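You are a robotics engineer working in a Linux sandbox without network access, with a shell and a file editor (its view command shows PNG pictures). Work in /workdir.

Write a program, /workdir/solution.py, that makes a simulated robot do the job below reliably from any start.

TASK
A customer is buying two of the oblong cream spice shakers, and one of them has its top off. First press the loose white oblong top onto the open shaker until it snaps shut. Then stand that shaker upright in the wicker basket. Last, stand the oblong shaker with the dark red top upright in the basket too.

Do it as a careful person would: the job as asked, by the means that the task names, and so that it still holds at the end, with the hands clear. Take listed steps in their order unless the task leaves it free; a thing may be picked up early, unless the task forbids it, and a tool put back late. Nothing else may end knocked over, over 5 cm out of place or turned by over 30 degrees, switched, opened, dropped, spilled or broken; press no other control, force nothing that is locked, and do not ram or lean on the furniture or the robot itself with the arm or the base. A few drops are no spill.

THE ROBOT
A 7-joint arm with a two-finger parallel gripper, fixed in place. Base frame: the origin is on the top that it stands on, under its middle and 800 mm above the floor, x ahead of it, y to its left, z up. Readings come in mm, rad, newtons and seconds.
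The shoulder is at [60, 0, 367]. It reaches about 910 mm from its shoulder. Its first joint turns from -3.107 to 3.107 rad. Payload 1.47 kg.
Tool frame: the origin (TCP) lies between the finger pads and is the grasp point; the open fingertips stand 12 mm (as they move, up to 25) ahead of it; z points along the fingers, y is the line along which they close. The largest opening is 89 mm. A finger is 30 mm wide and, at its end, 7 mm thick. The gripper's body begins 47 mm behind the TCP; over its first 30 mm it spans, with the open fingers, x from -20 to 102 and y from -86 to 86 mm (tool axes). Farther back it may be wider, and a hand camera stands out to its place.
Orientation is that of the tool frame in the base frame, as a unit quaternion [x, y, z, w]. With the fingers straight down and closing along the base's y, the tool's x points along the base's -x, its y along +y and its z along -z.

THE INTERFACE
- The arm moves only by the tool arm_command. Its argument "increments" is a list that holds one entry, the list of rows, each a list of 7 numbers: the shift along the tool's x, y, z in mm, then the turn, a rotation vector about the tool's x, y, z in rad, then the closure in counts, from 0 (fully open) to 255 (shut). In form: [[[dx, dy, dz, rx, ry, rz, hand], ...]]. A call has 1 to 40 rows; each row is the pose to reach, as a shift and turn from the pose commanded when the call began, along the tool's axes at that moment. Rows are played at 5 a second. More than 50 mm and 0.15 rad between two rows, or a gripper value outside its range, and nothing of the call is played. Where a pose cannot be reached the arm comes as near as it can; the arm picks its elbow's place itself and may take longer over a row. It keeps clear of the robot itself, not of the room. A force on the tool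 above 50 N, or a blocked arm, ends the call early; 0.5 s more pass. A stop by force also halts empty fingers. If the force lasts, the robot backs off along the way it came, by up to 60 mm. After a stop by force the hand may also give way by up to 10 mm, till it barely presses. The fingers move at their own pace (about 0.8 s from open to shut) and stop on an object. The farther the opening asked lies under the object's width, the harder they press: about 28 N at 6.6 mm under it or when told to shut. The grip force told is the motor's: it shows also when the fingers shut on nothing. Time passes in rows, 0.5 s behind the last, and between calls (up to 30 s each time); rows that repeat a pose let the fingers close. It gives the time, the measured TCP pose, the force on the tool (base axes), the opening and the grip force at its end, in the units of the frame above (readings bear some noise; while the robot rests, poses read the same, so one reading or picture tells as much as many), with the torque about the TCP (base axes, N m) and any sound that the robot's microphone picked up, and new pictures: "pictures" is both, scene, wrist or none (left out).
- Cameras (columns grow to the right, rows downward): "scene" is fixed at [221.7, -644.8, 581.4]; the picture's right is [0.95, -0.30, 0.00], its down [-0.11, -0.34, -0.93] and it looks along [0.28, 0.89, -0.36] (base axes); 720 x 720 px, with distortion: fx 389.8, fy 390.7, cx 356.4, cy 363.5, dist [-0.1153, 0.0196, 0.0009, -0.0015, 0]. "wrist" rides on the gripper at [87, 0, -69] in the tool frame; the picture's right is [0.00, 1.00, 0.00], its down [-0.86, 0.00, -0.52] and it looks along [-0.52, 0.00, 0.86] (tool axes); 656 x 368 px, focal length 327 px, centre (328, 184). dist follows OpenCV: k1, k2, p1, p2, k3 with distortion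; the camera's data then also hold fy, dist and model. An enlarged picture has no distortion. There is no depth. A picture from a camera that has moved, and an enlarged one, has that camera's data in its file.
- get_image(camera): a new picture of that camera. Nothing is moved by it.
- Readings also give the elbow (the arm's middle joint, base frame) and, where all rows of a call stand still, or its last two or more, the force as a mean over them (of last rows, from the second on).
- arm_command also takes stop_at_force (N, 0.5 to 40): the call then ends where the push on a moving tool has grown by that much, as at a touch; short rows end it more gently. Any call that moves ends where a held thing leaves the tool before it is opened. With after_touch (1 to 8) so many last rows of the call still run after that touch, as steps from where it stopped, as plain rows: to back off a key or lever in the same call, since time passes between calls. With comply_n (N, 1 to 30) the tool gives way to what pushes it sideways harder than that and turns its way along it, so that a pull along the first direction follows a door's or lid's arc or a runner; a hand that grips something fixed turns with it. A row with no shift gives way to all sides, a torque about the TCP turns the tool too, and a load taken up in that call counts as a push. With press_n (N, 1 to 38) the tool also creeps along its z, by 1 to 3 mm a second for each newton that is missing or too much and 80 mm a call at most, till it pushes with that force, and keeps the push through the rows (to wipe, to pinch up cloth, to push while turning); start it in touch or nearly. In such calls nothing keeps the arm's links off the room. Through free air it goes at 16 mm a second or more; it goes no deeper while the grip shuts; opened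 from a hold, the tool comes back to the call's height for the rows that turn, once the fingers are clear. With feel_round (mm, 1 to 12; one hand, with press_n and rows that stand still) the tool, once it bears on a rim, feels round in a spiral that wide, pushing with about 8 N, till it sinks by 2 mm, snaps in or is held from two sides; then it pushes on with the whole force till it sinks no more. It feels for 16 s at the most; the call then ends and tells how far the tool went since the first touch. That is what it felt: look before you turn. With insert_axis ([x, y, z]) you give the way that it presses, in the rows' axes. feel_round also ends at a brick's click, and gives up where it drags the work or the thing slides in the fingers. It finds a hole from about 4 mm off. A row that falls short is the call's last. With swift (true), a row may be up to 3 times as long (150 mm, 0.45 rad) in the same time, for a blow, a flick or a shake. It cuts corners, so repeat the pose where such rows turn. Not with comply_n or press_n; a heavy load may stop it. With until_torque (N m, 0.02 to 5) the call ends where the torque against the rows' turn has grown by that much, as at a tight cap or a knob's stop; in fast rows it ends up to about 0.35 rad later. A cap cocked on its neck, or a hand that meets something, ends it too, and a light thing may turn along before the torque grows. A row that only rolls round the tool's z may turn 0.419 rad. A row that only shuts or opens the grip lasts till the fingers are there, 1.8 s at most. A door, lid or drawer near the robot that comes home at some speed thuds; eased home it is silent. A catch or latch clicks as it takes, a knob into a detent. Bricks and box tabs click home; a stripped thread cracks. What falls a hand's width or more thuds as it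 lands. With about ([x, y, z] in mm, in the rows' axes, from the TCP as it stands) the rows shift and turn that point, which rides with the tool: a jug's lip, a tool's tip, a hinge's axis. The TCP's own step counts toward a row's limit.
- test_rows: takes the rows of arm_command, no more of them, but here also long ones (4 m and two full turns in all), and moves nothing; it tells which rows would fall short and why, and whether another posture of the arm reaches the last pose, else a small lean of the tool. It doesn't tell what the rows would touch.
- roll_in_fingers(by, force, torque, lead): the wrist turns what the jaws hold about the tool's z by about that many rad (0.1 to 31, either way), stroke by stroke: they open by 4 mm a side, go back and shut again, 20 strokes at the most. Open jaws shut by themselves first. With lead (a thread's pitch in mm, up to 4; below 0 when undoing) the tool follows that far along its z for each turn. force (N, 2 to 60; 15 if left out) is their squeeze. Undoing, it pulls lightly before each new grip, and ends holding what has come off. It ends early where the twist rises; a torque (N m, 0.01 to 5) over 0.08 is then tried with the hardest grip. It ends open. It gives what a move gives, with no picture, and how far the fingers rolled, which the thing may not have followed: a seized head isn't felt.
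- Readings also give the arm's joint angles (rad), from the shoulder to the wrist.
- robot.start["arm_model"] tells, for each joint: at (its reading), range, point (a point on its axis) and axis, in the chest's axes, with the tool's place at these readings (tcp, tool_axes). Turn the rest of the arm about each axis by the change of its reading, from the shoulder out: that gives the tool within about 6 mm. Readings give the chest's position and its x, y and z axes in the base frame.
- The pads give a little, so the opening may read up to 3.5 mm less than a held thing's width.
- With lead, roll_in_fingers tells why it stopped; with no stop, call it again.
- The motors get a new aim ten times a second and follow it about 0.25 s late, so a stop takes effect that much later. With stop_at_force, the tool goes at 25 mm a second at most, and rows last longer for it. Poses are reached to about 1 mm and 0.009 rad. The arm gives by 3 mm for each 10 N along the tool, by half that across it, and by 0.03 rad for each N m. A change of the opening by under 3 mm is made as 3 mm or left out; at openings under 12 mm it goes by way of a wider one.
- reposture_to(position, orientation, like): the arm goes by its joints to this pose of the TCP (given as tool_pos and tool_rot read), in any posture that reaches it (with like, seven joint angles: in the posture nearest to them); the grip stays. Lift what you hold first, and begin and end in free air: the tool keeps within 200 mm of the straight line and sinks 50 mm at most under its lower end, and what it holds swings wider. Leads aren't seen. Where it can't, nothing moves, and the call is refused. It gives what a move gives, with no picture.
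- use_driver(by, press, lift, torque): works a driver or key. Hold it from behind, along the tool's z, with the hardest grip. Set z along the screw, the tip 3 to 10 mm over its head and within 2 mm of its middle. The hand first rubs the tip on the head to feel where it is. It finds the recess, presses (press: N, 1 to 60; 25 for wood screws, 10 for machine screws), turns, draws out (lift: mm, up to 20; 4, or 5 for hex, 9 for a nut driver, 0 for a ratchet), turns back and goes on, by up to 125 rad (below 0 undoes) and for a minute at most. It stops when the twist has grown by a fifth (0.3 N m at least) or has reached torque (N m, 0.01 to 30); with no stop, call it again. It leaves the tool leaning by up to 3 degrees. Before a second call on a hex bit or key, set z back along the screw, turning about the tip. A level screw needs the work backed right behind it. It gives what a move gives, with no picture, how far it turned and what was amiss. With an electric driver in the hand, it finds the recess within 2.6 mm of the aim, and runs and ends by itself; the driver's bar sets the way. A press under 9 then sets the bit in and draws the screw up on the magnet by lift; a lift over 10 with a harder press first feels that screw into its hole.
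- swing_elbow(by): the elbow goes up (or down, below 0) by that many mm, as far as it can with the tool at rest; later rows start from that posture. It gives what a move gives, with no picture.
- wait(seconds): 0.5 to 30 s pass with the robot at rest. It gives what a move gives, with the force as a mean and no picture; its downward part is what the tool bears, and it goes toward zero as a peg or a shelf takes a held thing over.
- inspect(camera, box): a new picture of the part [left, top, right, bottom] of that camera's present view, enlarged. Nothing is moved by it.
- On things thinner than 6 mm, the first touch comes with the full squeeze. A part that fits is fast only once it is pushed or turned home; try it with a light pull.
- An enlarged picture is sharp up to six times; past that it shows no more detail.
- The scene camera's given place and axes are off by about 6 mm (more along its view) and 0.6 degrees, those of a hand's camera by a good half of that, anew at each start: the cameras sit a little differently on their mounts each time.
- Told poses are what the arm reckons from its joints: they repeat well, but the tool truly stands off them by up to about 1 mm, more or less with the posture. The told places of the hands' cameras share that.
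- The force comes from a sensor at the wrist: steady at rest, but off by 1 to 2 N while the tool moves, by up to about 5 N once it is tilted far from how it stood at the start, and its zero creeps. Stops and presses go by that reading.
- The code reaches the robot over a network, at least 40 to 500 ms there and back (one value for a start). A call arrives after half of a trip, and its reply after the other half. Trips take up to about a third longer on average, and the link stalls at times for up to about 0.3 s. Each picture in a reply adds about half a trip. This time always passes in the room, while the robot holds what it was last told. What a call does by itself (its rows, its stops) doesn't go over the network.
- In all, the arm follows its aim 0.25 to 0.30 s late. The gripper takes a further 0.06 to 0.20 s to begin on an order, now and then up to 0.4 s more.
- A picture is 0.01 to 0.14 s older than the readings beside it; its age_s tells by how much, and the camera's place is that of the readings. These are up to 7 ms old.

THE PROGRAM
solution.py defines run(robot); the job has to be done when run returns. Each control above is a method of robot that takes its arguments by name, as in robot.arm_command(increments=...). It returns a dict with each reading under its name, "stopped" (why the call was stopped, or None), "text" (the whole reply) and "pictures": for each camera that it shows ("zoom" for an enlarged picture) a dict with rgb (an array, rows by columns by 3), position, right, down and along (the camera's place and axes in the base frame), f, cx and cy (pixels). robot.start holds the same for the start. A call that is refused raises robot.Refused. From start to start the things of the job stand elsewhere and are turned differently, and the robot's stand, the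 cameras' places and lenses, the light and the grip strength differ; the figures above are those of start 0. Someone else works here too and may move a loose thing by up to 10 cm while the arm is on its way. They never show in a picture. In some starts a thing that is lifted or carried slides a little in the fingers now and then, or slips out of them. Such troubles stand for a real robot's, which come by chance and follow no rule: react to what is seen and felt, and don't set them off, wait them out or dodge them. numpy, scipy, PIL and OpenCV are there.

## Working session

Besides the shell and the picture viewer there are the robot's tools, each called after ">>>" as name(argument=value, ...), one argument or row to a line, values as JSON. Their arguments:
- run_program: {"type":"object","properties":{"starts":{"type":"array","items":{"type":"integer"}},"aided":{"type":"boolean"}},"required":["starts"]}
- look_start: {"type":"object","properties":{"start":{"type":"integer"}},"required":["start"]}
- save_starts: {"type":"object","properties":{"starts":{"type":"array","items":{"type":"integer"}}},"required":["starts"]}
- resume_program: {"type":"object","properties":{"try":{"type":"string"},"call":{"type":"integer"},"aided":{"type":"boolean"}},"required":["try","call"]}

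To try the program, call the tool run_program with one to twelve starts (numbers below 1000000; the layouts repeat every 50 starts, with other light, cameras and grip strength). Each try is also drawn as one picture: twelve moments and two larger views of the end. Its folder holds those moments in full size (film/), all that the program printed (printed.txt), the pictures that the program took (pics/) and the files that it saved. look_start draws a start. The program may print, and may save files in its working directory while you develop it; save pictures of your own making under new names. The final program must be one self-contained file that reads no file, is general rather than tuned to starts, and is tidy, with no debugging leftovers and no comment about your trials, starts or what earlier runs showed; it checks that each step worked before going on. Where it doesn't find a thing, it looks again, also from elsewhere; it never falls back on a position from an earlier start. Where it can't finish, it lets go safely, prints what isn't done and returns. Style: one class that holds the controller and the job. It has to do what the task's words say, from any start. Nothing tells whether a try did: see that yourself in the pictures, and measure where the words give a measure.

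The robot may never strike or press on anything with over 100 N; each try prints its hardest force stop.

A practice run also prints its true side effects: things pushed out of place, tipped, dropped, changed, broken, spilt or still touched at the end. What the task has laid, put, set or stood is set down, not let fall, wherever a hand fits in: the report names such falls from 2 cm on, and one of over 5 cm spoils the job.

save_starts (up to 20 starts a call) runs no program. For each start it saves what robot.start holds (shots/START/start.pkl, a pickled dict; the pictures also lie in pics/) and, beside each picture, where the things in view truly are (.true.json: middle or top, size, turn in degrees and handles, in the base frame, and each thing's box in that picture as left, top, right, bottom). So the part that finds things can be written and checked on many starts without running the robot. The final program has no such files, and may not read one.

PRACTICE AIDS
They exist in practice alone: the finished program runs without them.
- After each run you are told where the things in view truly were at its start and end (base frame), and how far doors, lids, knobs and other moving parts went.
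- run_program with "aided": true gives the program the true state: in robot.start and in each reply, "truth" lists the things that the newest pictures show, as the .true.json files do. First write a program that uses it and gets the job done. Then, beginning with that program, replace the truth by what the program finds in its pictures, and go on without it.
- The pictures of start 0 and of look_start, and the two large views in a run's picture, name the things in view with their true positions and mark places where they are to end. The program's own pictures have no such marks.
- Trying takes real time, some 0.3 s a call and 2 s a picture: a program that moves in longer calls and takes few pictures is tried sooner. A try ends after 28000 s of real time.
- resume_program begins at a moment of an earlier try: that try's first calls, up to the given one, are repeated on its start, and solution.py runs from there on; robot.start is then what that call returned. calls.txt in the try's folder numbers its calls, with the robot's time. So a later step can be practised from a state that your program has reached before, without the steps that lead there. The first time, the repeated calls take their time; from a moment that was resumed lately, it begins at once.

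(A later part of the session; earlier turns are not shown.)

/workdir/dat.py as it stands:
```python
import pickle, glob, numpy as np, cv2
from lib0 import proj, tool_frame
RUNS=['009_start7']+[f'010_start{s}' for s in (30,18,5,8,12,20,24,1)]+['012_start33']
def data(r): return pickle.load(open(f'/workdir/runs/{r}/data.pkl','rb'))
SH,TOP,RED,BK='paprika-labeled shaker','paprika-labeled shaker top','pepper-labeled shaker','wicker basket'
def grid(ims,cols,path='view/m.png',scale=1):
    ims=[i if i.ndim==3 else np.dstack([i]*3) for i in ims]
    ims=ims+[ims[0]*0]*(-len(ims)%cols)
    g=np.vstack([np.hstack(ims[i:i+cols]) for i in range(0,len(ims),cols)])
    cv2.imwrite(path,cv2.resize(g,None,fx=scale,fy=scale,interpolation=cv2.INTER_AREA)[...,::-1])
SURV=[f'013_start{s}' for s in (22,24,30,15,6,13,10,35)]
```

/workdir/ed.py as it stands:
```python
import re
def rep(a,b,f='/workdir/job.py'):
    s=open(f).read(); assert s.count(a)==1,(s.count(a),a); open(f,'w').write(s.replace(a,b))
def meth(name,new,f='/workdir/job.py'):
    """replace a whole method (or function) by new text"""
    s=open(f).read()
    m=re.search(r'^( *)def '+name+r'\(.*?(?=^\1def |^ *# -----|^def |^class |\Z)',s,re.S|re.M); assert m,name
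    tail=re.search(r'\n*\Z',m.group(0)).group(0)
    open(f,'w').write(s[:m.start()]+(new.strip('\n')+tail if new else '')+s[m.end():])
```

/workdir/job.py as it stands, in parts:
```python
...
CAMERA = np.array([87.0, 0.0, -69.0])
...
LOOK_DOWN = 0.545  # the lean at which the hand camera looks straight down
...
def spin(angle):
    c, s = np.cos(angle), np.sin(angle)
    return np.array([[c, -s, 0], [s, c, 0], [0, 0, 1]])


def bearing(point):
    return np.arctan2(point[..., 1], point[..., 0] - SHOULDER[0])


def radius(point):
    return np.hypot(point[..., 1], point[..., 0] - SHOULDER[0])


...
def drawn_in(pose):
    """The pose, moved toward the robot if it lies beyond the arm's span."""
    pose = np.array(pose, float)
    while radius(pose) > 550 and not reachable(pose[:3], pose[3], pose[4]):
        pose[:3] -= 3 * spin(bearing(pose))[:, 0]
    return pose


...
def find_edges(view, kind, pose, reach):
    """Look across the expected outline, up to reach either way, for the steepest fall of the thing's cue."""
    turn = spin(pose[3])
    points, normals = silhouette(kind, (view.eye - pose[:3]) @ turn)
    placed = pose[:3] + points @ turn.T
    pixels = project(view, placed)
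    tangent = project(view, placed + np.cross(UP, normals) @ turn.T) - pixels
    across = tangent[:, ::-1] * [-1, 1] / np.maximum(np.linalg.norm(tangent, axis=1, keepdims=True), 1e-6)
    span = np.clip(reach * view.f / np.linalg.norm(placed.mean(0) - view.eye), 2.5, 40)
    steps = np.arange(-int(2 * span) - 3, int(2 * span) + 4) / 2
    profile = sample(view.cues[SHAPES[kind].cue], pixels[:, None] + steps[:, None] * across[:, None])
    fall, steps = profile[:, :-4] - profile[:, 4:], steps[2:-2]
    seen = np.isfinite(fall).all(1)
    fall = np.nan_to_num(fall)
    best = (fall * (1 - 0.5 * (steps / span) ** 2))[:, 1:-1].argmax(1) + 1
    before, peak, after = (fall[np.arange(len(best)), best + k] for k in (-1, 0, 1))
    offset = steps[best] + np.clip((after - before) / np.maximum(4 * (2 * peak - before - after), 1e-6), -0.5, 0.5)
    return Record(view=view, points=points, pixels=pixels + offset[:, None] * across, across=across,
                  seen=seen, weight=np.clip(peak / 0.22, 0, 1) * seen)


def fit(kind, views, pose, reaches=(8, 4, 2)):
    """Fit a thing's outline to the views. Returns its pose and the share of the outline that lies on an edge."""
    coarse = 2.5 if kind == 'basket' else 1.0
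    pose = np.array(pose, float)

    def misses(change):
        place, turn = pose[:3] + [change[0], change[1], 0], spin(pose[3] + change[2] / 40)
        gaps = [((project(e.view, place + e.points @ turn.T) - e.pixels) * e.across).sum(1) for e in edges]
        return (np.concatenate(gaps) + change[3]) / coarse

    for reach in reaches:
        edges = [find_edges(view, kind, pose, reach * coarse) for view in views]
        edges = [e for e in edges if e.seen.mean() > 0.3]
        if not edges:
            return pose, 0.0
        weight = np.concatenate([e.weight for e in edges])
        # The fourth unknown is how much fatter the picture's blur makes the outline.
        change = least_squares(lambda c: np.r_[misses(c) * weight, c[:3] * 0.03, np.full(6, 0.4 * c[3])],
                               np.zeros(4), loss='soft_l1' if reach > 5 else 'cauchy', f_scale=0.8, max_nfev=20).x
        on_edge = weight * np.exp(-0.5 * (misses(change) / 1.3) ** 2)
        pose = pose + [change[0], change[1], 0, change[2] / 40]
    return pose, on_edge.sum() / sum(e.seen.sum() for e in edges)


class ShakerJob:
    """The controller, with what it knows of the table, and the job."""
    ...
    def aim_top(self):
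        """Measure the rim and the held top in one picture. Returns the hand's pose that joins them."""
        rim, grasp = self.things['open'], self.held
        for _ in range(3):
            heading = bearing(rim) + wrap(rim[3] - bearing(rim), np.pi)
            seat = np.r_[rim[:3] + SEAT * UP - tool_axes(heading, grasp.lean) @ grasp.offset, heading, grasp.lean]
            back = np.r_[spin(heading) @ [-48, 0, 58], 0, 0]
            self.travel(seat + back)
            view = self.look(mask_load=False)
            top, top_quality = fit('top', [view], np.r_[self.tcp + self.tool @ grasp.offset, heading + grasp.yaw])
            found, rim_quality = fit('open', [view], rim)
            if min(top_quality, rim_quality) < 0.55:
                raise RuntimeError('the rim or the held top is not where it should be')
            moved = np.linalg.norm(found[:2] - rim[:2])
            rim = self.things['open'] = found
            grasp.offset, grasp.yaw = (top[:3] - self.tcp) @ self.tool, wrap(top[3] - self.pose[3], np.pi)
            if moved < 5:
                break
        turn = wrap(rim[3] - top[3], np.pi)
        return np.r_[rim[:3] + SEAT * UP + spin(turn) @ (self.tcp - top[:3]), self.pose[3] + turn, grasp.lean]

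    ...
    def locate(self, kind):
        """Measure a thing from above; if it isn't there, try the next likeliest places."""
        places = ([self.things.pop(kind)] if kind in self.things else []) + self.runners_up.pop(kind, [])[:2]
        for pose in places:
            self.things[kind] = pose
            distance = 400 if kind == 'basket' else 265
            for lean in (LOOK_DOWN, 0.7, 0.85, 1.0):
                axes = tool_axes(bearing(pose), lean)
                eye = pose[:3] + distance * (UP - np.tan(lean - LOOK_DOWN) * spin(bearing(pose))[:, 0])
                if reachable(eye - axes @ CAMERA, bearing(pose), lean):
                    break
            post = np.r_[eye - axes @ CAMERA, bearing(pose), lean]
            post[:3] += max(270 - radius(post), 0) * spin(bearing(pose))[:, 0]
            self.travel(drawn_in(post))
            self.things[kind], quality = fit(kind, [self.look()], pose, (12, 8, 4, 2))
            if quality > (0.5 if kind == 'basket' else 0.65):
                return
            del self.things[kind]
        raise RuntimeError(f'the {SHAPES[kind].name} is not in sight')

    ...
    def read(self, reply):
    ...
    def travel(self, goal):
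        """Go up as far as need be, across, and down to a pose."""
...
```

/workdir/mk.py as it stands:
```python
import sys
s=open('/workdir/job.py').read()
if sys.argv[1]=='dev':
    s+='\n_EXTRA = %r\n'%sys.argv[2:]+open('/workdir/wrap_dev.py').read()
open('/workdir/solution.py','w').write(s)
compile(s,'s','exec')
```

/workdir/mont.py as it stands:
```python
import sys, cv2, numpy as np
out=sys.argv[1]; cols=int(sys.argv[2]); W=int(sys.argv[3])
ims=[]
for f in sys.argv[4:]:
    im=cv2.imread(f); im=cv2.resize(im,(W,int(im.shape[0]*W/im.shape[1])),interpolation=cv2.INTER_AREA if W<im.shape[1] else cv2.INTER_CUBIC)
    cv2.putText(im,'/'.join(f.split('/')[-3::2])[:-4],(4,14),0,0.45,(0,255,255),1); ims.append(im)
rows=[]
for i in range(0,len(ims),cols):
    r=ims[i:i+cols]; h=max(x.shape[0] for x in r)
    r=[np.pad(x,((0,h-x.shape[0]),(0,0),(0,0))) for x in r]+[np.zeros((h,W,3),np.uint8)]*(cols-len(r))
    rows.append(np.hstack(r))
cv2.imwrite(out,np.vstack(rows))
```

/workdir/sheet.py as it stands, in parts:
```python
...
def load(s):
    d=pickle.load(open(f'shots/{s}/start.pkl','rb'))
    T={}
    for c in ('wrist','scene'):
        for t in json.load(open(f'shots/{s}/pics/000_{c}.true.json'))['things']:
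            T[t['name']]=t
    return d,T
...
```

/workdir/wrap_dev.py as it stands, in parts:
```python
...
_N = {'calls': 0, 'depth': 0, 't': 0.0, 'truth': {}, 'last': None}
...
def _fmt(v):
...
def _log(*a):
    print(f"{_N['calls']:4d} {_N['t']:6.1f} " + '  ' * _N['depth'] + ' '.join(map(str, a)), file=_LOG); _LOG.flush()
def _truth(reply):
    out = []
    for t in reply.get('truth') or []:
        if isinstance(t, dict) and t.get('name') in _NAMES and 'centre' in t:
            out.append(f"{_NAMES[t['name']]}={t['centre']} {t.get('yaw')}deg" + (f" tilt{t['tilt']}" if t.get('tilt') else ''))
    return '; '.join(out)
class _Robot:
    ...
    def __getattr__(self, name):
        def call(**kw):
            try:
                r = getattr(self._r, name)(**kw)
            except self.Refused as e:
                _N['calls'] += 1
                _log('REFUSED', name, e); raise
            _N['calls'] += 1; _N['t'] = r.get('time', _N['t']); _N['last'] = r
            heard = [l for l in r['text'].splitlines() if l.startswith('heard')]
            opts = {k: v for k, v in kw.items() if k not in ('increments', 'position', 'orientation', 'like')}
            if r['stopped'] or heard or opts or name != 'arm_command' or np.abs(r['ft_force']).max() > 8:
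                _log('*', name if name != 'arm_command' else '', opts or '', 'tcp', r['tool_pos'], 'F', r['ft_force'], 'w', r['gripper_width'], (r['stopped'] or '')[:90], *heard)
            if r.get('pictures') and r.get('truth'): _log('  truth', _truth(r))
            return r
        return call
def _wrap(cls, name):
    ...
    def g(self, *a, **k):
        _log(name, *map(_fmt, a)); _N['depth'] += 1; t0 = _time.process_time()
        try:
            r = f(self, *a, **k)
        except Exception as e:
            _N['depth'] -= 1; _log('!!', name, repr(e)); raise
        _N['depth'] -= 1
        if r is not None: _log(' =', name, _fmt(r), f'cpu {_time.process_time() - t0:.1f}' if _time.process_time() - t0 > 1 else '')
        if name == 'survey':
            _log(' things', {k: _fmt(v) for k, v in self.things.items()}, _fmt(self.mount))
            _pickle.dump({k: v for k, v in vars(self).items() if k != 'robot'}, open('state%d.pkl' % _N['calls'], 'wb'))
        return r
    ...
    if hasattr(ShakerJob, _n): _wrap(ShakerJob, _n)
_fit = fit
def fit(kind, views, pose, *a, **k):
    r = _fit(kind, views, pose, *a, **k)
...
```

```bash
cd /workdir && cut -c1-230 runs/014_start3/log.txt | grep -v "pictures': 'wrist'" | head -190
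```

```text
   0    0.0 let_go
   0    0.0 survey
   1    1.0   reposture [420.0 0.00 400.0 0.00 0.55]
   2    4.4     * reposture_to  tcp [419.8, -0.3, 400.1] F [0.0, 0.2, -0.2] w 88.8 
   2    4.4   travel [360.6 -109.7 376.0 -0.35 0.55]
   5    7.5     truth SH=[758.0, 29.0, 30.0] 76.0deg; BK=[506.0, -42.0, 41.0] 21.0deg; RED=[270.0, 20.0, 59.0] -90.0deg
   5    7.5   travel [557.9 -181.7 376.0 -0.35 0.55]
   7   10.5     truth SH=[758.0, 29.0, 30.0] 76.0deg; BK=[506.0, -42.0, 41.0] 21.0deg
   7   10.5   travel [745.7 -250.3 376.0 -0.35 0.55]
   9   14.6     truth SH=[758.0, 29.0, 30.0] 76.0deg; BK=[506.0, -42.0, 41.0] 21.0deg
   9   14.6   travel [790.0 0.00 376.0 0.00 0.55]
  11   17.6     truth SH=[758.0, 29.0, 30.0] 76.0deg; BK=[506.0, -42.0, 41.0] 21.0deg; TOP=[840.0, 20.0, 8.0] -90.0deg
  11   17.6   travel [590.0 0.00 376.0 0.00 0.55]
  13   20.4     truth SH=[758.0, 29.0, 30.0] 76.0deg; BK=[506.0, -42.0, 41.0] 21.0deg; TOP=[840.0, 20.0, 8.0] -90.0deg
  13   20.4   travel [380.0 0.00 376.0 0.00 0.55]
  15   23.3     truth SH=[758.0, 29.0, 30.0] 76.0deg; BK=[506.0, -42.0, 41.0] 21.0deg; RED=[270.0, 20.0, 59.0] -90.0deg
  15   23.3   travel [360.6 109.7 376.0 0.35 0.55]
  17   25.7     truth SH=[758.0, 29.0, 30.0] 76.0deg; BK=[506.0, -42.0, 41.0] 21.0deg; RED=[270.0, 20.0, 59.0] -90.0deg
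  17   25.7   travel [557.9 181.7 376.0 0.35 0.55]
  19   30.0     truth SH=[758.0, 29.0, 30.0] 76.0deg; BK=[506.0, -42.0, 41.0] 21.0deg
  19   30.0   travel [745.7 250.3 376.0 0.35 0.55]
  21   32.6     truth SH=[758.0, 29.0, 30.0] 76.0deg; BK=[506.0, -42.0, 41.0] 21.0deg; TOP=[840.0, 20.0, 8.0] -90.0deg
  21   32.6  things {'basket': '[502.9 -43.2 0.00 0.38]', 'red': '[269.0 19.6 0.00 1.57]', 'open': '[757.5 28.4 0.00 1.32]', 'top': '[839.2 19.5 0.00 1.57]'} {shift=[-0.30 -1.10 -3.10], turn=[-0.00 0.00 0.00], zoom=1.00, known=Tru
  21   32.6 close_shaker
  21   32.6   locate top
  21   32.6     travel [800.6 18.6 160.9 0.03 0.55]
  24   44.0       truth SH=[758.0, 29.0, 30.0] 76.0deg; BK=[506.0, -42.0, 41.0] 21.0deg; TOP=[840.0, 20.0, 8.0] -90.0deg
  24   44.0     fit top [839.2 19.5 0.00 1.57] -> [840.0 19.6 0.00 1.57] 89.7deg q=0.99
  24   44.0   locate open
  24   44.0     travel [718.9 26.9 160.9 0.04 0.55]
  26   46.3       truth SH=[758.0, 29.0, 30.0] 76.0deg; BK=[506.0, -42.0, 41.0] 21.0deg; TOP=[840.0, 20.0, 8.0] -90.0deg
  26   46.3     fit open [757.5 28.4 0.00 1.32] -> [757.8 28.7 0.00 1.33] 75.9deg q=0.99
  26   46.3   shaker_may_stay
  26   46.3    = shaker_may_stay True 
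  26   46.3   take_top
  26   46.3     bring_near top
  26   46.3       pick top
  26   46.3         travel [814.4 19.7 92.2 -0.01 0.35]
  29   50.5           truth SH=[758.0, 29.0, 30.0] 76.0deg; BK=[506.0, -42.0, 41.0] 21.0deg; TOP=[840.0, 20.0, 8.0] -90.0deg
  29   50.5         fit top [840.0 19.6 0.00 1.57] -> [840.2 19.8 0.00 1.57] 89.9deg q=0.98
  31   53.9         *  {'stop_at_force': 6} tcp [839.9, 19.3, 20.6] F [-0.2, -0.1, 0.0] w 88.8 
  35   57.9        = pick {kind=top, pose=[840.0 19.6 21.8 -0.01 0.35], lean=0.35, width=78, room=8.46, opening=89.00, offset=[-7.8 -0.50 20.9], yaw=1.57, square=False, cost=0.77} 
  35   57.9       choose_site {kind=top, pose=[840.0 19.6 21.8 -0.01 0.35], lean=0.35, width=78, room=8.46, opening=89.00, offset=[-7.8 -0.50 20.9], yaw=1.57, square=False, cost=0.77}
  35   57.9        = choose_site {place=[755.7 -104.3 0.00], pose=[755.9 -104.8 22.3 0.00 0.35], cost=0.87, enclosed=False} 
  35   57.9       put_down {place=[755.7 -104.3 0.00], pose=[755.9 -104.8 22.3 0.00 0.35], cost=0.87, enclosed=False}
  35   57.9         travel [755.9 -104.8 36.3 0.00 0.35]
  39   65.4         *  {'stop_at_force': 3} tcp [756.1, -105.1, 21.9] F [0.2, 0.4, 0.4] w 78.0 stopped in row 11: the force on the tool changed by as much as was asked; the commanded po
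  42   69.5       locate top
  42   69.5         travel [717.5 -98.6 160.9 -0.15 0.55]
  45   72.7           truth SH=[758.0, 29.0, 30.0] 76.0deg; BK=[506.0, -42.0, 41.0] 21.0deg; TOP=[756.0, -105.0, 8.0] -89.0deg
  45   72.7         fit top [755.7 -104.3 0.00 1.57] -> [755.4 -105.0 0.00 1.57] 90.2deg q=0.98
  45   72.7     pick top
  45   72.7       travel [755.4 -105.0 99.6 -1.57 0.00]
  48   78.0         truth SH=[758.0, 29.0, 30.0] 76.0deg; BK=[506.0, -42.0, 41.0] 21.0deg; TOP=[756.0, -105.0, 8.0] -89.0deg
  48   78.0       fit top [755.4 -105.0 0.00 1.57] -> [754.8 -104.5 0.00 1.58] 90.6deg q=0.95
  51   83.1       *  {'stop_at_force': 6} tcp [753.9, -104.0, 23.4] F [0.2, 0.2, -0.1] w 70.8 
  53   85.7      = pick {kind=top, pose=[755.4 -105.0 24.6 -1.57 0.00], lean=0.00, width=47.00, room=40.00, opening=71.00, offset=[0.07 0.18 25.3], yaw=0, square=True, cost=-1.93} 
  53   85.7   seat_top
  53   85.7     aim_top
  53   85.7       travel [745.9 -17.9 135.3 1.33 0.00]
  56   93.8         truth SH=[758.0, 29.0, 30.0] 76.0deg; BK=[506.0, -42.0, 41.0] 21.0deg; TOP=[746.0, -17.0, 119.0] 76.0deg
  56   93.8       fit top [746.3 -17.7 111.3 1.33] -> [746.5 -16.1 111.3 1.33] 76.1deg q=0.87
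  56   93.8       fit open [757.8 28.7 0.00 1.33] -> [758.0 29.3 0.00 1.32] 75.7deg q=0.87
  56   93.8      = aim_top [757.5 27.5 77.3 1.32 0.00] 
  63  102.0     *  {'stop_at_force': 3} tcp [757.8, 27.6, 77.5] F [0.2, 0.4, 0.6] w 47.2 stopped in row 10: the force on the tool changed by as much as was asked; the commanded po
  67  107.4   press_top
  67  107.4     travel [758.0 29.3 150.0 1.32 0.00]
  70  110.2       truth SH=[758.0, 29.0, 30.0] 76.0deg; BK=[506.0, -42.0, 41.0] 21.0deg; TOP=[758.0, 28.0, 60.0] 76.0deg
  70  110.2     fit white [758.0 29.3 0.00 1.32] -> [758.1 28.6 0.00 1.32] 75.5deg q=0.88
  77  119.0     *  {'stop_at_force': 3} tcp [758.1, 28.5, 91.8] F [0.2, 0.2, 0.4] w 0.0 stopped in row 10: the force on the tool changed by as much as was asked; the commanded po
  78  120.8     *  {'press_n': 14, 'comply_n': 2} tcp [759.4, 28.8, 91.4] F [-2.3, 1.1, 12.9] w 0.0 
  79  122.5     *  {'press_n': 22, 'comply_n': 2} tcp [759.4, 29.0, 91.2] F [-1.5, 0.5, 20.5] w 0.0 
  80  124.3     *  {'press_n': 30, 'comply_n': 2} tcp [759.3, 29.2, 90.2] F [-2.7, 1.0, 29.1] w 0.0  heard: snap
  82  128.1 stand_in_basket white
  82  128.1   locate basket
  82  128.1     travel [464.4 -39.4 295.9 -0.10 0.55]
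  85  133.8       truth SH=[750.0, 28.0, 30.0] 76.0deg; BK=[506.0, -42.0, 41.0] 21.0deg; RED=[270.0, 20.0, 59.0] -90.0deg; TOP=[750.0, 28.0, 59.0] 76.0deg
  85  133.8     fit basket [502.9 -43.2 0.00 0.38] -> [504.6 -42.9 0.00 0.39] 22.3deg q=0.84
  85  133.8   locate white
  85  133.8     travel [719.5 27.1 160.9 0.04 0.55]
  88  138.6       truth SH=[750.0, 28.0, 30.0] 76.0deg; BK=[506.0, -42.0, 41.0] 21.0deg; TOP=[750.0, 28.0, 59.0] 76.0deg
  88  138.6     fit white [758.1 28.6 0.00 1.32] -> [750.5 28.1 0.00 1.33] 76.2deg q=0.96
  88  138.6   pick white
  88  138.6     travel [750.5 28.1 145.1 1.33 0.00]
  91  143.4       truth SH=[750.0, 28.0, 30.0] 76.0deg; BK=[506.0, -42.0, 41.0] 21.0deg; TOP=[750.0, 28.0, 59.0] 76.0deg
  91  143.4     fit white [750.5 28.1 0.00 1.33] -> [750.8 28.6 0.00 1.33] 76.4deg q=0.88
  95  149.1     *  {'stop_at_force': 6} tcp [750.6, 29.4, 70.5] F [0.4, 0.0, 0.2] w 70.8 
  97  151.5    = pick {kind=white, pose=[750.5 28.1 70.1 1.33 0.00], lean=0.00, width=47.00, room=40.00, opening=71.00, offset=[0.30 0.06 70.5], yaw=0, square=True, cost=0.06} 
  97  151.5   site_in_basket
  97  151.5     travel [543.4 -26.7 172.5 -1.18 0.00]
 100  158.8       truth SH=[544.0, -28.0, 132.0] -68.0deg; BK=[506.0, -42.0, 41.0] 21.0deg; TOP=[544.0, -28.0, 160.0] -67.0deg; RED=[270.0, 20.0, 59.0] -90.0deg
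 100  158.8     fit basket [504.6 -42.9 0.00 0.39] -> [503.3 -41.2 0.00 0.41] 23.7deg q=0.79
 100  158.8    = site_in_basket {place=[543.5 -27.0 7.0], pose=[543.4 -26.7 77.5 -1.18 0.00], enclosed=True} 
 100  158.8   put_down {place=[543.5 -27.0 7.0], pose=[543.4 -26.7 77.5 -1.18 0.00], enclosed=True}
 102  163.9     *  {'stop_at_force': 3} tcp [543.6, -26.6, 77.9] F [0.1, 0.6, 0.2] w 47.2 stopped in row 14: the force on the tool changed by as much as was asked; the commanded po
 106  169.4   locate basket
 106  169.4     travel [466.2 -39.2 295.9 -0.10 0.55]
 109  174.5       truth SH=[543.0, -26.0, 37.0] -68.0deg; BK=[506.0, -42.0, 41.0] 21.0deg; TOP=[543.0, -26.0, 66.0] -67.0deg; RED=[270.0, 20.0, 59.0] -90.0deg
 109  174.5     fit basket [504.6 -42.9 0.00 0.39] -> [504.8 -42.7 0.00 0.38] 22.0deg q=0.85
 109  174.5   locate white
 109  174.5     travel [504.9 -24.8 167.9 -0.06 0.55]
 112  177.9       truth SH=[543.0, -26.0, 37.0] -68.0deg; BK=[506.0, -42.0, 41.0] 21.0deg; TOP=[543.0, -26.0, 66.0] -67.0deg; RED=[270.0, 20.0, 59.0] -90.0deg
 112  177.9     fit white [543.5 -27.0 7.0 -1.18] -> [543.4 -25.9 7.0 -1.18] -67.3deg q=0.98
 112  177.9 stand_in_basket red
 112  177.9   locate basket
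 112  177.9     travel [466.3 -39.0 295.9 -0.10 0.55]
 115  181.3       truth SH=[543.0, -26.0, 37.0] -68.0deg; BK=[506.0, -42.0, 41.0] 21.0deg; TOP=[543.0, -26.0, 66.0] -67.0deg; RED=[270.0, 20.0, 59.0] -90.0deg
 115  181.3     fit basket [504.8 -42.7 0.00 0.38] -> [504.6 -42.7 0.00 0.38] 22.1deg q=0.84
 115  181.3   locate red
 115  181.3     travel [328.8 25.2 154.5 0.09 1.00]
 117  184.7       reposture [328.8 25.2 295.1 0.09 1.00]
 118  184.7         REFUSED reposture_to it found no way there; nothing moved
 118  184.7       !! reposture Refused('it found no way there; nothing moved')
 118  184.7     !! travel Refused('it found no way there; nothing moved')
 118  184.7   !! locate Refused('it found no way there; nothing moved')
 118  184.7 !! stand_in_basket Refused('it found no way there; nothing moved')
 118  184.7 let_go
 118  184.7 survey
 118  184.7   travel [360.6 -109.7 376.0 -0.35 0.55]
 121  188.5     truth SH=[543.0, -26.0, 37.0] -68.0deg; BK=[506.0, -42.0, 41.0] 21.0deg; RED=[270.0, 20.0, 59.0] -90.0deg; TOP=[543.0, -26.0, 66.0] -67.0deg
 121  188.5   travel [557.9 -181.7 376.0 -0.35 0.55]
 123  191.4     reposture [557.9 -181.7 376.0 -0.35 0.55]
 124  193.5       * reposture_to  tcp [557.9, -181.5, 375.4] F [0.2, 0.6, -0.2] w 88.8 
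 125  194.5     truth SH=[543.0, -26.0, 37.0] -68.0deg; BK=[506.0, -42.0, 41.0] 21.0deg; TOP=[543.0, -26.0, 66.0] -67.0deg
 125  194.5   travel [745.7 -250.3 376.0 -0.35 0.55]
 127  197.3     truth SH=[543.0, -26.0, 37.0] -68.0deg; BK=[506.0, -42.0, 41.0] 21.0deg; TOP=[543.0, -26.0, 66.0] -67.0deg
 127  197.3   travel [790.0 0.00 376.0 0.00 0.55]
 129  200.3     truth SH=[543.0, -26.0, 37.0] -68.0deg; BK=[506.0, -42.0, 41.0] 21.0deg; TOP=[543.0, -26.0, 66.0] -67.0deg
 129  200.3   travel [590.0 0.00 376.0 0.00 0.55]
 131  203.2     truth SH=[543.0, -26.0, 37.0] -68.0deg; BK=[506.0, -42.0, 41.0] 21.0deg; TOP=[543.0, -26.0, 66.0] -67.0deg
 131  203.2   travel [380.0 0.00 376.0 0.00 0.55]
 133  206.3     truth SH=[543.0, -26.0, 37.0] -68.0deg; BK=[506.0, -42.0, 41.0] 21.0deg; RED=[270.0, 20.0, 59.0] -90.0deg; TOP=[543.0, -26.0, 66.0] -67.0deg
 133  206.3   travel [360.6 109.7 376.0 0.35 0.55]
 135  208.6     truth SH=[543.0, -26.0, 37.0] -68.0deg; BK=[506.0, -42.0, 41.0] 21.0deg; RED=[270.0, 20.0, 59.0] -90.0deg; TOP=[543.0, -26.0, 66.0] -67.0deg
 135  208.6   travel [557.9 181.7 376.0 0.35 0.55]
 137  211.6     truth SH=[543.0, -26.0, 37.0] -68.0deg; BK=[506.0, -42.0, 41.0] 21.0deg; TOP=[543.0, -26.0, 66.0] -67.0deg
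 137  211.6   travel [745.7 250.3 376.0 0.35 0.55]
 139  214.3     truth SH=[543.0, -26.0, 37.0] -68.0deg; BK=[506.0, -42.0, 41.0] 21.0deg
 139  214.3  things {'basket': '[503.0 -43.3 0.00 0.37]', 'red': '[269.2 19.6 0.00 1.57]', 'white': '[542.7 -26.0 7.0 1.97]'} {shift=[-0.30 -1.10 -3.10], turn=[-0.00 0.00 0.00], zoom=1.00, known=True}
 139  214.3 stand_in_basket red
 139  214.3   locate basket
 139  214.3     travel [464.6 -39.5 295.9 -0.10 0.55]
 142  222.2       truth SH=[543.0, -26.0, 37.0] -68.0deg; BK=[506.0, -42.0, 41.0] 21.0deg; TOP=[543.0, -26.0, 66.0] -67.0deg; RED=[270.0, 20.0, 59.0] -90.0deg
 142  222.2     fit basket [503.0 -43.3 0.00 0.37] -> [504.6 -42.6 0.00 0.39] 22.2deg q=0.85
 142  222.2   locate red
 142  222.2     travel [328.8 25.2 154.5 0.09 1.00]
 144  225.5       reposture [328.8 25.2 295.9 0.09 1.00]
 145  225.5         REFUSED reposture_to it found no way there; nothing moved
 145  225.5       !! reposture Refused('it found no way there; nothing moved')
 145  225.5     !! travel Refused('it found no way there; nothing moved')
 145  225.5   !! locate Refused('it found no way there; nothing moved')
 145  225.5 !! stand_in_basket Refused('it found no way there; nothing moved')
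 145  225.5 let_go
 145  225.5 survey
 145  225.5   travel [360.6 -109.7 376.0 -0.35 0.55]
 148  229.1     truth SH=[543.0, -26.0, 37.0] -68.0deg; BK=[506.0, -42.0, 41.0] 21.0deg; RED=[270.0, 20.0, 59.0] -90.0deg; TOP=[543.0, -26.0, 66.0] -67.0deg
 148  229.1   travel [557.9 -181.7 376.0 -0.35 0.55]
 150  231.7     reposture [557.9 -181.7 376.0 -0.35 0.55]
 151  234.6       * reposture_to  tcp [558.1, -181.6, 377.5] F [0.0, 0.4, -0.2] w 88.8 
 152  236.3     truth SH=[543.0, -26.0, 37.0] -68.0deg; BK=[506.0, -42.0, 41.0] 21.0deg; TOP=[543.0, -26.0, 66.0] -67.0deg
 152  236.3   travel [745.7 -250.3 376.0 -0.35 0.55]
 154  238.9     truth SH=[543.0, -26.0, 37.0] -68.0deg; BK=[506.0, -42.0, 41.0] 21.0deg; TOP=[543.0, -26.0, 66.0] -67.0deg
 154  238.9   travel [790.0 0.00 376.0 0.00 0.55]
 156  243.4     truth SH=[543.0, -26.0, 37.0] -68.0deg; BK=[506.0, -42.0, 41.0] 21.0deg; TOP=[543.0, -26.0, 66.0] -67.0deg
 156  243.4   travel [590.0 0.00 376.0 0.00 0.55]
 158  246.4     truth SH=[543.0, -26.0, 37.0] -68.0deg; BK=[506.0, -42.0, 41.0] 21.0deg; TOP=[543.0, -26.0, 66.0] -67.0deg
 158  246.4   travel [380.0 0.00 376.0 0.00 0.55]
 160  249.3     truth SH=[543.0, -26.0, 37.0] -68.0deg; BK=[506.0, -42.0, 41.0] 21.0deg; RED=[270.0, 20.0, 59.0] -90.0deg; TOP=[543.0, -26.0, 66.0] -67.0deg
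 160  249.3   travel [360.6 109.7 376.0 0.35 0.55]
 162  251.5     truth SH=[543.0, -26.0, 37.0] -68.0deg; BK=[506.0, -42.0, 41.0] 21.0deg; RED=[270.0, 20.0, 59.0] -90.0deg; TOP=[543.0, -26.0, 66.0] -67.0deg
 162  251.5   travel [557.9 181.7 376.0 0.35 0.55]
 164  254.5     truth SH=[543.0, -26.0, 37.0] -68.0deg; BK=[506.0, -42.0, 41.0] 21.0deg; TOP=[543.0, -26.0, 66.0] -67.0deg
 164  254.5   travel [745.7 250.3 376.0 0.35 0.55]
 166  258.6     truth SH=[543.0, -26.0, 37.0] -68.0deg; BK=[506.0, -42.0, 41.0] 21.0deg
 166  258.6  things {'basket': '[503.1 -43.3 0.00 0.38]', 'red': '[269.2 19.5 0.00 1.57]', 'white': '[542.8 -26.1 7.0 1.97]'} {shift=[-0.30 -1.10 -3.10], turn=[-0.00 0.00 0.00], zoom=1.00, known=True}
 166  258.6 stand_in_basket red
 166  258.6   locate basket
 166  258.6     travel [464.7 -39.5 295.9 -0.10 0.55]
 169  266.6       truth SH=[543.0, -26.0, 37.0] -68.0deg; BK=[506.0, -42.0, 41.0] 21.0deg; TOP=[543.0, -26.0, 66.0] -67.0deg; RED=[270.0, 20.0, 59.0] -90.0deg
 169  266.6     fit basket [503.1 -43.3 0.00 0.38] -> [504.4 -42.8 0.00 0.39] 22.4deg q=0.84
 169  266.6   locate red
 169  266.6     travel [328.8 25.1 154.5 0.09 1.00]
 171  269.8       reposture [328.8 25.1 296.8 0.09 1.00]
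 172  269.8         REFUSED reposture_to it found no way there; nothing moved
 172  269.8       !! reposture Refused('it found no way there; nothing moved')
 172  269.8     !! travel Refused('it found no way there; nothing moved')
 172  269.8   !! locate Refused('it found no way there; nothing moved')
 172  269.8 !! stand_in_basket Refused('it found no way there; nothing moved')
 172  269.8 let_go
 172  269.8 survey
```

```bash
cd /workdir && cat > lg.sh <<'EOF'
#!/bin/bash
# lg.sh run [from] [to] : condensed log
cut -c1-${W:-200} runs/$1/log.txt | grep -v "376.0 " | awk -v a=${2:-0} -v b=${3:-99999} '$1>=a && $1<=b' | grep -v "${X:-truth}"
EOF
chmod +x lg.sh; ./lg.sh 014_start6 21 110; python3 -c "
import pickle
s=pickle.load(open('shots/3/start.pkl','rb'))
import json
print(json.dumps(s['arm_model']))"
```

```text
  22   39.4   *  {'pictures': 'wrist'} tcp [745.5, 250.7, 375.5] F [-0.5, 0.1, 0.5] w 88.8 
  22   39.4  things {'basket': '[472.6 -31.4 0.00 -0.03]', 'red': '[269.8 19.6 0.00 1.57]', 'open': '[797.8 131.2 0.00 2.11]', 'top': '[839.8 20.3 0.00 1.57]'} {shift=[-0.20 0.50 7.0], turn=[0.01 0.00
  22   39.4 close_shaker
  22   39.4   locate top
  22   39.4     travel [801.2 19.3 160.9 0.03 0.55]
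  25   50.7     *  {'pictures': 'wrist'} tcp [801.7, 17.8, 161.5] F [0.2, 0.2, 0.5] w 88.8 
  25   50.7     fit top [839.8 20.3 0.00 1.57] -> [840.0 20.5 0.00 1.57] 89.9deg q=0.98
  25   50.7   locate open
  25   50.7     travel [759.7 124.4 160.9 0.18 0.55]
  27   55.2     *  {'pictures': 'wrist'} tcp [760.1, 125.1, 161.1] F [0.0, 0.2, 0.3] w 88.8 
  27   55.2     fit open [797.8 131.2 0.00 2.11] -> [798.0 131.1 0.00 2.11] 120.7deg q=0.99
  27   55.2   shaker_may_stay
  27   55.2    = shaker_may_stay False 
  27   55.2   bring_near open
  27   55.2     pick open
  27   55.2       travel [786.3 124.2 135.8 0.54 0.17]
  30   61.3       *  {'pictures': 'wrist'} tcp [785.5, 123.4, 133.8] F [-0.1, 0.2, -0.4] w 88.8 
  30   61.3       fit open [798.0 131.1 0.00 2.11] -> [797.3 130.7 0.00 2.11] 120.7deg q=0.98
  34   69.3       *  {'stop_at_force': 6} tcp [797.1, 130.6, 61.2] F [0.0, 0.0, 0.5] w 88.8 
  39   75.6      = pick {kind=open, pose=[797.5 130.9 62.0 0.54 0.17], lean=0.17, width=64.20, room=29.19, opening=88.20, offset=[-10.2 0.19 61.5], yaw=1.57, square=False, cost=0.52} 
  39   75.6     choose_site {kind=open, pose=[797.5 130.9 62.0 0.54 0.17], lean=0.17, width=64.20, room=29.19, opening=88.20, offset=[-10.2 0.19 61.5], yaw=1.57, square=False, cost=0.52}
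  39   75.6      = choose_site {place=[684.6 -79.3 0.00], pose=[684.0 -79.4 62.3 0.52 0.17], cost=1.87, enclosed=False} cpu 7.9
  39   75.6     put_down {place=[684.6 -79.3 0.00], pose=[684.0 -79.4 62.3 0.52 0.17], cost=1.87, enclosed=False}
  39   75.6       travel [684.0 -79.4 76.3 0.52 0.17]
  42   90.9       *  {'stop_at_force': 3} tcp [684.3, -79.0, 62.5] F [-0.3, 0.2, 1.4] w 63.6 stopped in row 10: the force on the tool changed by as much as was asked; the commanded po
  46   97.5     locate open
  46   97.5       travel [646.3 -74.4 160.9 -0.13 0.55]
  49  102.1       *  {'pictures': 'wrist'} tcp [646.2, -74.3, 161.0] F [0.1, 0.3, 0.5] w 88.8 
  49  102.1       fit open [684.6 -79.3 0.00 2.10] -> [685.7 -78.6 0.00 2.08] 119.2deg q=1.00
  49  102.1   take_top
  49  102.1     bring_near top
  49  102.1       pick top
  49  102.1         travel [814.4 20.6 92.2 -0.00 0.35]
  52  106.9         *  {'pictures': 'wrist'} tcp [814.7, 21.2, 93.0] F [-0.1, -0.1, 0.3] w 88.8 
  52  106.9         fit top [840.0 20.5 0.00 1.57] -> [840.1 20.1 0.00 1.57] 90.1deg q=0.99
  54  111.2         *  {'stop_at_force': 6} tcp [840.2, 19.5, 22.1] F [0.0, -0.4, 1.0] w 88.8 
  60  118.5        = pick {kind=top, pose=[840.0 20.5 21.8 -0.00 0.35], lean=0.35, width=78, room=40.00, opening=89.00, offset=[-7.2 -0.00 20.9], yaw=1.57, square=False, cost=0.55} 
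  60  118.5       choose_site {kind=top, pose=[840.0 20.5 21.8 -0.00 0.35], lean=0.35, width=78, room=40.00, opening=89.00, offset=[-7.2 -0.00 20.9], yaw=1.57, square=False, cost=0.55}
  60  118.5        = choose_site {place=[756.6 40.7 0.00], pose=[756.2 40.7 22.1 0.00 0.35], cost=0.40, enclosed=False} 
  60  118.5       put_down {place=[756.6 40.7 0.00], pose=[756.2 40.7 22.1 0.00 0.35], cost=0.40, enclosed=False}
  60  118.5         travel [756.2 40.7 36.1 0.00 0.35]
  63  124.9         *  {'stop_at_force': 3} tcp [756.8, 41.1, 22.1] F [0.1, -0.3, 0.9] w 78.0 stopped in row 10: the force on the tool changed by as much as was asked; the commanded po
  66  129.5       locate top
  66  129.5         travel [718.0 38.4 160.9 0.06 0.55]
  69  133.6         *  {'pictures': 'wrist'} tcp [718.2, 38.3, 160.9] F [-0.3, 0.2, 0.5] w 88.8 
  69  133.6         fit top [756.6 40.7 0.00 1.56] -> [756.8 41.2 0.00 1.56] 89.1deg q=0.98
  69  133.6     pick top
  69  133.6       travel [756.8 41.2 99.6 1.56 0.00]
  72  140.2       *  {'pictures': 'wrist'} tcp [756.9, 40.6, 99.2] F [-0.3, 0.0, 0.3] w 88.8 
  72  140.2       fit top [756.8 41.2 0.00 1.56] -> [756.3 40.3 0.00 1.56] 89.1deg q=0.95
  75  145.8       *  {'stop_at_force': 6} tcp [756.2, 40.6, 25.0] F [0.0, -0.2, 0.3] w 70.8 
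  76  147.6      = pick {kind=top, pose=[756.8 41.2 24.6 1.56 0.00], lean=0.00, width=47.00, room=40.00, opening=71.00, offset=[-0.31 0.28 25.2], yaw=0, square=True, cost=-1.93} 
  76  147.6   seat_top
  76  147.6     aim_top
  76  147.6       travel [662.7 -36.8 135.2 -1.06 0.00]
  79  156.0       *  {'pictures': 'wrist'} tcp [663.6, -36.6, 134.5] F [0.0, -0.1, 0.1] w 47.2 
  79  156.0       fit top [663.4 -36.5 109.3 -1.06] -> [663.4 -36.5 109.3 -1.06] -60.8deg q=0.00
  79  156.0       fit open [685.7 -78.6 0.00 2.08] -> [686.3 -78.7 0.00 2.08] 119.2deg q=0.98
  79  156.0     !! aim_top RuntimeError('the rim or the held top is not where it should be')
  79  156.0   !! seat_top RuntimeError('the rim or the held top is not where it should be')
  79  156.0 !! close_shaker RuntimeError('the rim or the held top is not where it should be')
  79  156.0 let_go
  79  156.0   choose_site {kind=top, pose=[756.8 41.2 24.6 1.56 0.00], lean=0.00, width=47.00, room=40.00, opening=71.00, offset=[-0.31 0.28 25.2], yaw=0, square=True, cost=-1.93}
  79  156.0    = choose_site {place=[756.6 40.7 0.00], pose=[756.3 41.0 25.2 1.57 0.00], cost=0.12, enclosed=False} 
  79  156.0   put_down {place=[756.6 40.7 0.00], pose=[756.3 41.0 25.2 1.57 0.00], cost=0.12, enclosed=False}
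  79  156.0     travel [756.3 41.0 39.2 1.57 0.00]
  82  166.8     *  {'stop_at_force': 3} tcp [757.6, 40.4, 24.9] F [0.1, 0.0, 0.4] w 47.2 stopped in row 10: the force on the tool changed by as much as was asked; the commanded po
  87  175.3 survey
  90  183.1   *  {'pictures': 'wrist'} tcp [745.0, -250.0, 376.1] F [0.2, 0.2, 0.5] w 88.8 
  92  186.6   *  {'pictures': 'wrist'} tcp [557.6, -181.5, 376.7] F [0.2, 0.3, 0.6] w 88.8 
  94  190.2   *  {'pictures': 'wrist'} tcp [361.0, -109.4, 375.4] F [0.4, 0.3, 0.5] w 88.8 
  96  193.2   *  {'pictures': 'wrist'} tcp [379.3, -0.2, 376.3] F [0.1, 0.0, 0.8] w 88.8 
  98  196.7   *  {'pictures': 'wrist'} tcp [590.6, -0.3, 376.7] F [0.2, 0.0, 0.9] w 88.8 
 100  201.6   *  {'pictures': 'wrist'} tcp [789.7, -0.5, 377.8] F [0.1, 0.1, 0.6] w 88.8 
 102  205.3   *  {'pictures': 'wrist'} tcp [745.5, 249.8, 376.9] F [-0.2, 0.1, 0.8] w 88.8 
 104  208.7   *  {'pictures': 'wrist'} tcp [558.3, 181.9, 376.9] F [-0.2, 0.3, 0.8] w 88.8 
 106  212.3   *  {'pictures': 'wrist'} tcp [360.6, 109.9, 377.0] F [-0.2, 0.0, 0.9] w 88.8 
 106  212.3  things {'basket': '[472.2 -31.1 0.00 -0.01]', 'red': '[269.7 19.6 0.00 1.57]', 'open': '[685.4 -78.6 0.00 2.08]', 'top': '[757.3 40.6 0.00 1.57]'} {shift=[-0.20 0.50 7.0], turn=[0.01 0.00
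 106  212.3 close_shaker
 106  212.3   locate top
 106  212.3     travel [718.7 38.4 160.9 0.06 0.55]
 109  222.1     *  {'pictures': 'wrist'} tcp [717.5, 38.6, 160.2] F [0.0, 0.3, 1.0] w 88.8 
 109  222.1     fit top [757.3 40.6 0.00 1.57] -> [757.2 40.9 0.00 1.57] 90.1deg q=0.98
 109  222.1   locate open
 109  222.1     travel [647.0 -73.8 160.9 -0.13 0.55]
{"at": [1.56294, -0.71244, -1.03969, 2.19632, -0.60947, 1.39522, -2.36719], "range": [[-3.05433, 3.05433], [-2.02458, 2.05949], [-3.05433, 3.05433], [-0.05236, 3.15905], [-3.05433, 3.05433], [-1.65806, 3.10669], [-3.05433, 3.05433]], "point": [[60.0, 0.0, 0.0], [60.0, 0.0, 0.0], [58.5, -191.5, 221.8], [103.9, -171.7, 239.2], [384.1, 39.9, 241.9], [384.1, 39.9, 241.9], [438.5, 93.0, 144.9]], "axis": [[0.0, 0.0, 1.0], [-1.0, 0.0078, 0.0], [-0.0051, -0.6536, 0.7568], [-0.5015, 0.6564, 0.5636], [0.7044, 0.688, -0.1747], [-0.6988, 0.7153, -0.0001], [0.0001, 0.0, -1.0]], "slides": [false, false, false, false, false, false, false], "tcp": [438.5, 93.0, -4.9], "tool_axes": [[-1.0, 0.0006, -0.0001], [0.0007, 1.0, 0.0], [0.0001, 0.0, -1.0]]}
```

```bash
cd /workdir && ls runs/014_start6/pics | head -50 | tr '\n' ' '; echo; python3 mont.py view/a.png 2 656 runs/014_start6/pics/079*wrist.png runs/014_start3/pics/056*wrist.png runs/014_start6/pics/072*wrist.png runs/014_start3/pics/100*wrist.png; cat off.py
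```

```text
000_scene.json 000_scene.png 000_wrist.json 000_wrist.png 006_wrist.json 006_wrist.png 008_wrist.json 008_wrist.png 011_wrist.json 011_wrist.png 014_wrist.json 014_wrist.png 016_wrist.json 016_wrist.png 019_wrist.json 019_wrist.png 022_wrist.json 022_wrist.png 025_wrist.json 025_wrist.png 028_wrist.json 028_wrist.png 032_wrist.json 032_wrist.png 035_wrist.json 035_wrist.png 039_wrist.json 039_wrist.png 064_wrist.json 064_wrist.png 068_wrist.json 068_wrist.png 089_wrist.json 089_wrist.png 092_wrist.json 092_wrist.png 101_wrist.json 101_wrist.png 115_wrist.json 115_wrist.png 117_wrist.json 117_wrist.png 120_wrist.json 120_wrist.png 122_wrist.json 122_wrist.png 124_wrist.json 124_wrist.png 127_wrist.json 127_wrist.png 
import importlib, numpy as np, pickle, cv2, time
import job as S
from dat import *
from scipy.spatial.transform import Rotation
class Fake:
    Refused=KeyError
    def __init__(s,d): s.d=d; s.start=s.arm_command()
    def arm_command(s,**k):
        d=s.d; return dict(tool_pos=d['p'],tool_rot=Rotation.from_matrix(d['R']).as_quat(),gripper_width=d['w'],text='',stopped=None,pictures={'wrist':d['pic']},**{'joint angles':[0]*7})
def view(j,d,**k): j.robot.d=d; return j.look(**k)
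def surveyed(r):
    D=data(r); j=S.ShakerJob(Fake(D[0])); V=[view(j,d) for d in D if d['tag']=='survey']
    eyes=np.array([v.eye[:2] for v in V]); j.origin=eyes.min(0)-400; j.size=((eyes.max(0)+400-j.origin)/S.CELL).astype(int)
    j.calibrate(V); return j,V,D
def draw(j,extra=()):
    H=j.obstacles(); im=cv2.applyColorMap(np.clip(H*2,0,255).astype(np.uint8),cv2.COLORMAP_TURBO)[...,::-1].copy()
    im[H==0]=255; m=(H==0)&(j.free>0); im[m]=(np.array([200,200,200])-np.clip(j.litter[m,None]*120,0,120)*[0,1,1])-40*(j.inland[m,None]<48)
    for kind,pose,col in extra:
        r,c=j.cells(pose[:3]+S.footprint(kind,0)@S.spin(pose[3]).T); cv2.polylines(im,[np.c_[c,r].astype(np.int32)],True,col,2)
    c=np.mean([p[:2] for p in j.things.values()],0); r0,c0=j.cells(c+[20,90])
    return cv2.getRectSubPix(im,(480,480),(float(c0),float(r0)))[::-1,::-1][ WARN:0@0.007] global loadsave.cpp:275 findDecoder imread_('runs/014_start6/pics/079*wrist.png'): can't open/read file: check file path/integrity
Traceback (most recent call last):
  File "/workdir/mont.py", line 5, in <module>
    im=cv2.imread(f); im=cv2.resize(im,(W,int(im.shape[0]*W/im.shape[1])),interpolation=cv2.INTER_AREA if W<im.shape[1] else cv2.INTER_CUBIC)
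                                              ^^^^^^^^
AttributeError: 'NoneType' object has no attribute 'shape'
```

```bash
cd /workdir && df -h . | tail -1; du -sh runs; grep -n "wrist" runs/014_start6/calls.txt | sed -n 15,20p | cut -c1-200; ls runs/014_start6/pics/*wrist.png | sed -n 16,19p; f=$(ls runs/014_start6/pics/*wrist.png); g=$(ls runs/014_start3/pics/*wrist.png); python3 mont.py view/a.png 2 656 $(echo "$f" | sed -n 18,19p) $(echo "$g" | sed -n 15,17p)  $(echo "$g" | sed -n 21p)
```

```text
/dev/vda        252G  2.3G   79G   3% /
716M	runs
runs/014_start6/pics/089_wrist.png
runs/014_start6/pics/092_wrist.png
runs/014_start6/pics/101_wrist.png
runs/014_start6/pics/115_wrist.png
```

View /workdir/view/a.png

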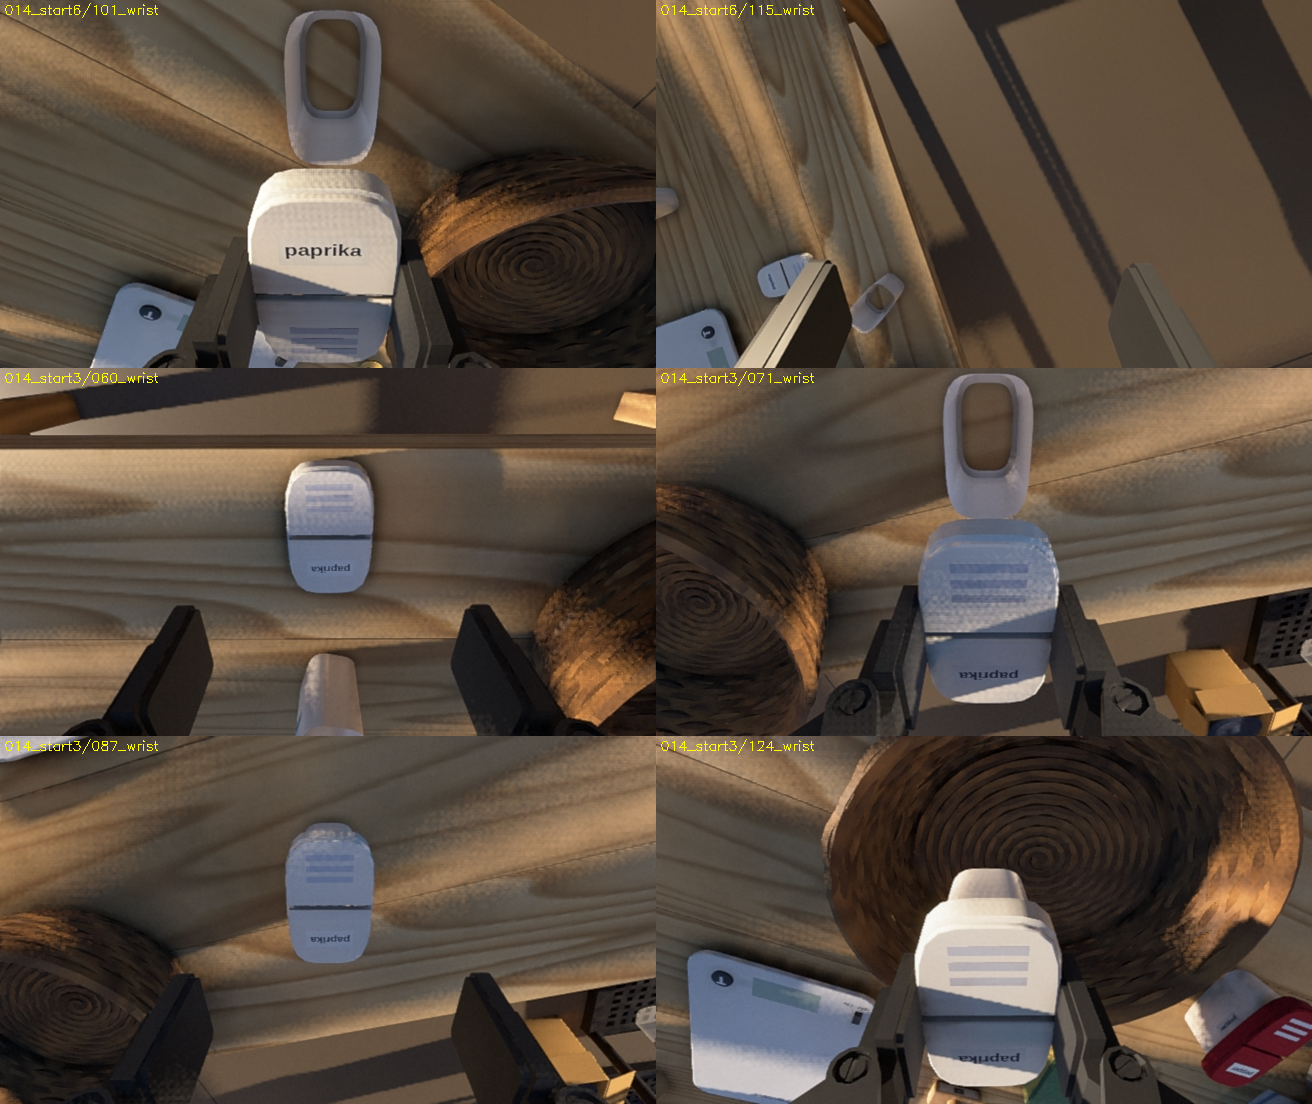

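```bash
cd /workdir && python3 - <<'EOF'
from ed import *
rep("""    seen = np.isfinite(fall).all(1)
""","""    seen = np.isfinite(fall[:, np.abs(steps) <= 2.5]).all(1)
""")
rep("e.seen.mean() > 0.3]","e.seen.mean() > 0.25]")
rep("[-48, 0, 58]","[-46, 0, 85]")
rep("""            for lean in (LOOK_DOWN, 0.7, 0.85, 1.0):
""","""            for lean in (LOOK_DOWN, 0.7, 0.4, 0.85, 0.25, 0.1, 1.0 if radius(pose) > 500 else 0.0):
""")
rep("""            post = np.r_[eye - axes @ CAMERA, bearing(pose), lean]
            post[:3] += max(270 - radius(post), 0) * spin(bearing(pose))[:, 0]
            self.travel(drawn_in(post))
""","""            self.travel(drawn_in(np.r_[eye - axes @ CAMERA, bearing(pose), lean]))
""")
s=open('wrap_dev.py').read()
s=s.replace("""            if r.get('pictures') and r.get('truth'): _log('  truth', _truth(r))
""","""            if r.get('pictures') and r.get('truth'): _log('  truth', _truth(r))
""").replace("if k not in ('increments', 'position', 'orientation', 'like')","if k not in ('increments', 'position', 'orientation', 'like', 'pictures')")
s=s.replace("_fit = fit\n","""_look = ShakerJob.look
def _l(self, *a, **k):
    v = _look(self, *a, **k)
    _pickle.dump(dict(pic=v.picture, p=v.tcp, R=v.tool, w=self.width, held=self.held, mount=self.mount, truth=_N['last'].get('truth'), q=self.joints), open('v%03d.pkl' % _N['calls'], 'wb'))
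    return v
ShakerJob.look = _l
_fit = fit
""")
s=s.replace("        if name == 'survey':","        if name in ('travel', 'reposture') and (abs(self.joints[2]) > 0.8 or name == 'reposture'): _log(' q', _fmt(np.array(self.joints)))\n        if name == 'survey':")
open('wrap_dev.py','w').write(s)
EOF
python3 mk.py dev
cat > vw.py <<'EOF'
# vw.py out cols width run:call ...
import sys,pickle,cv2,numpy as np
out,cols,W=sys.argv[1],int(sys.argv[2]),int(sys.argv[3]); ims=[]
for a in sys.argv[4:]:
    r,cs=a.split(':')
    for c in cs.split(','):
        im=pickle.load(open(f'runs/{r}/v{int(c):03d}.pkl','rb'))['pic']['rgb'][...,::-1]
        im=cv2.resize(im,(W,W*368//656),interpolation=cv2.INTER_AREA if W<656 else cv2.INTER_CUBIC); cv2.putText(im,f'{r}:{c}',(3,14),0,.45,(0,255,255),1); ims.append(im)
while len(ims)%cols: ims.append(ims[0]*0)
cv2.imwrite(out,np.vstack([np.hstack(ims[i:i+cols]) for i in range(0,len(ims),cols)]))
EOF
```

```text
(no output)
```

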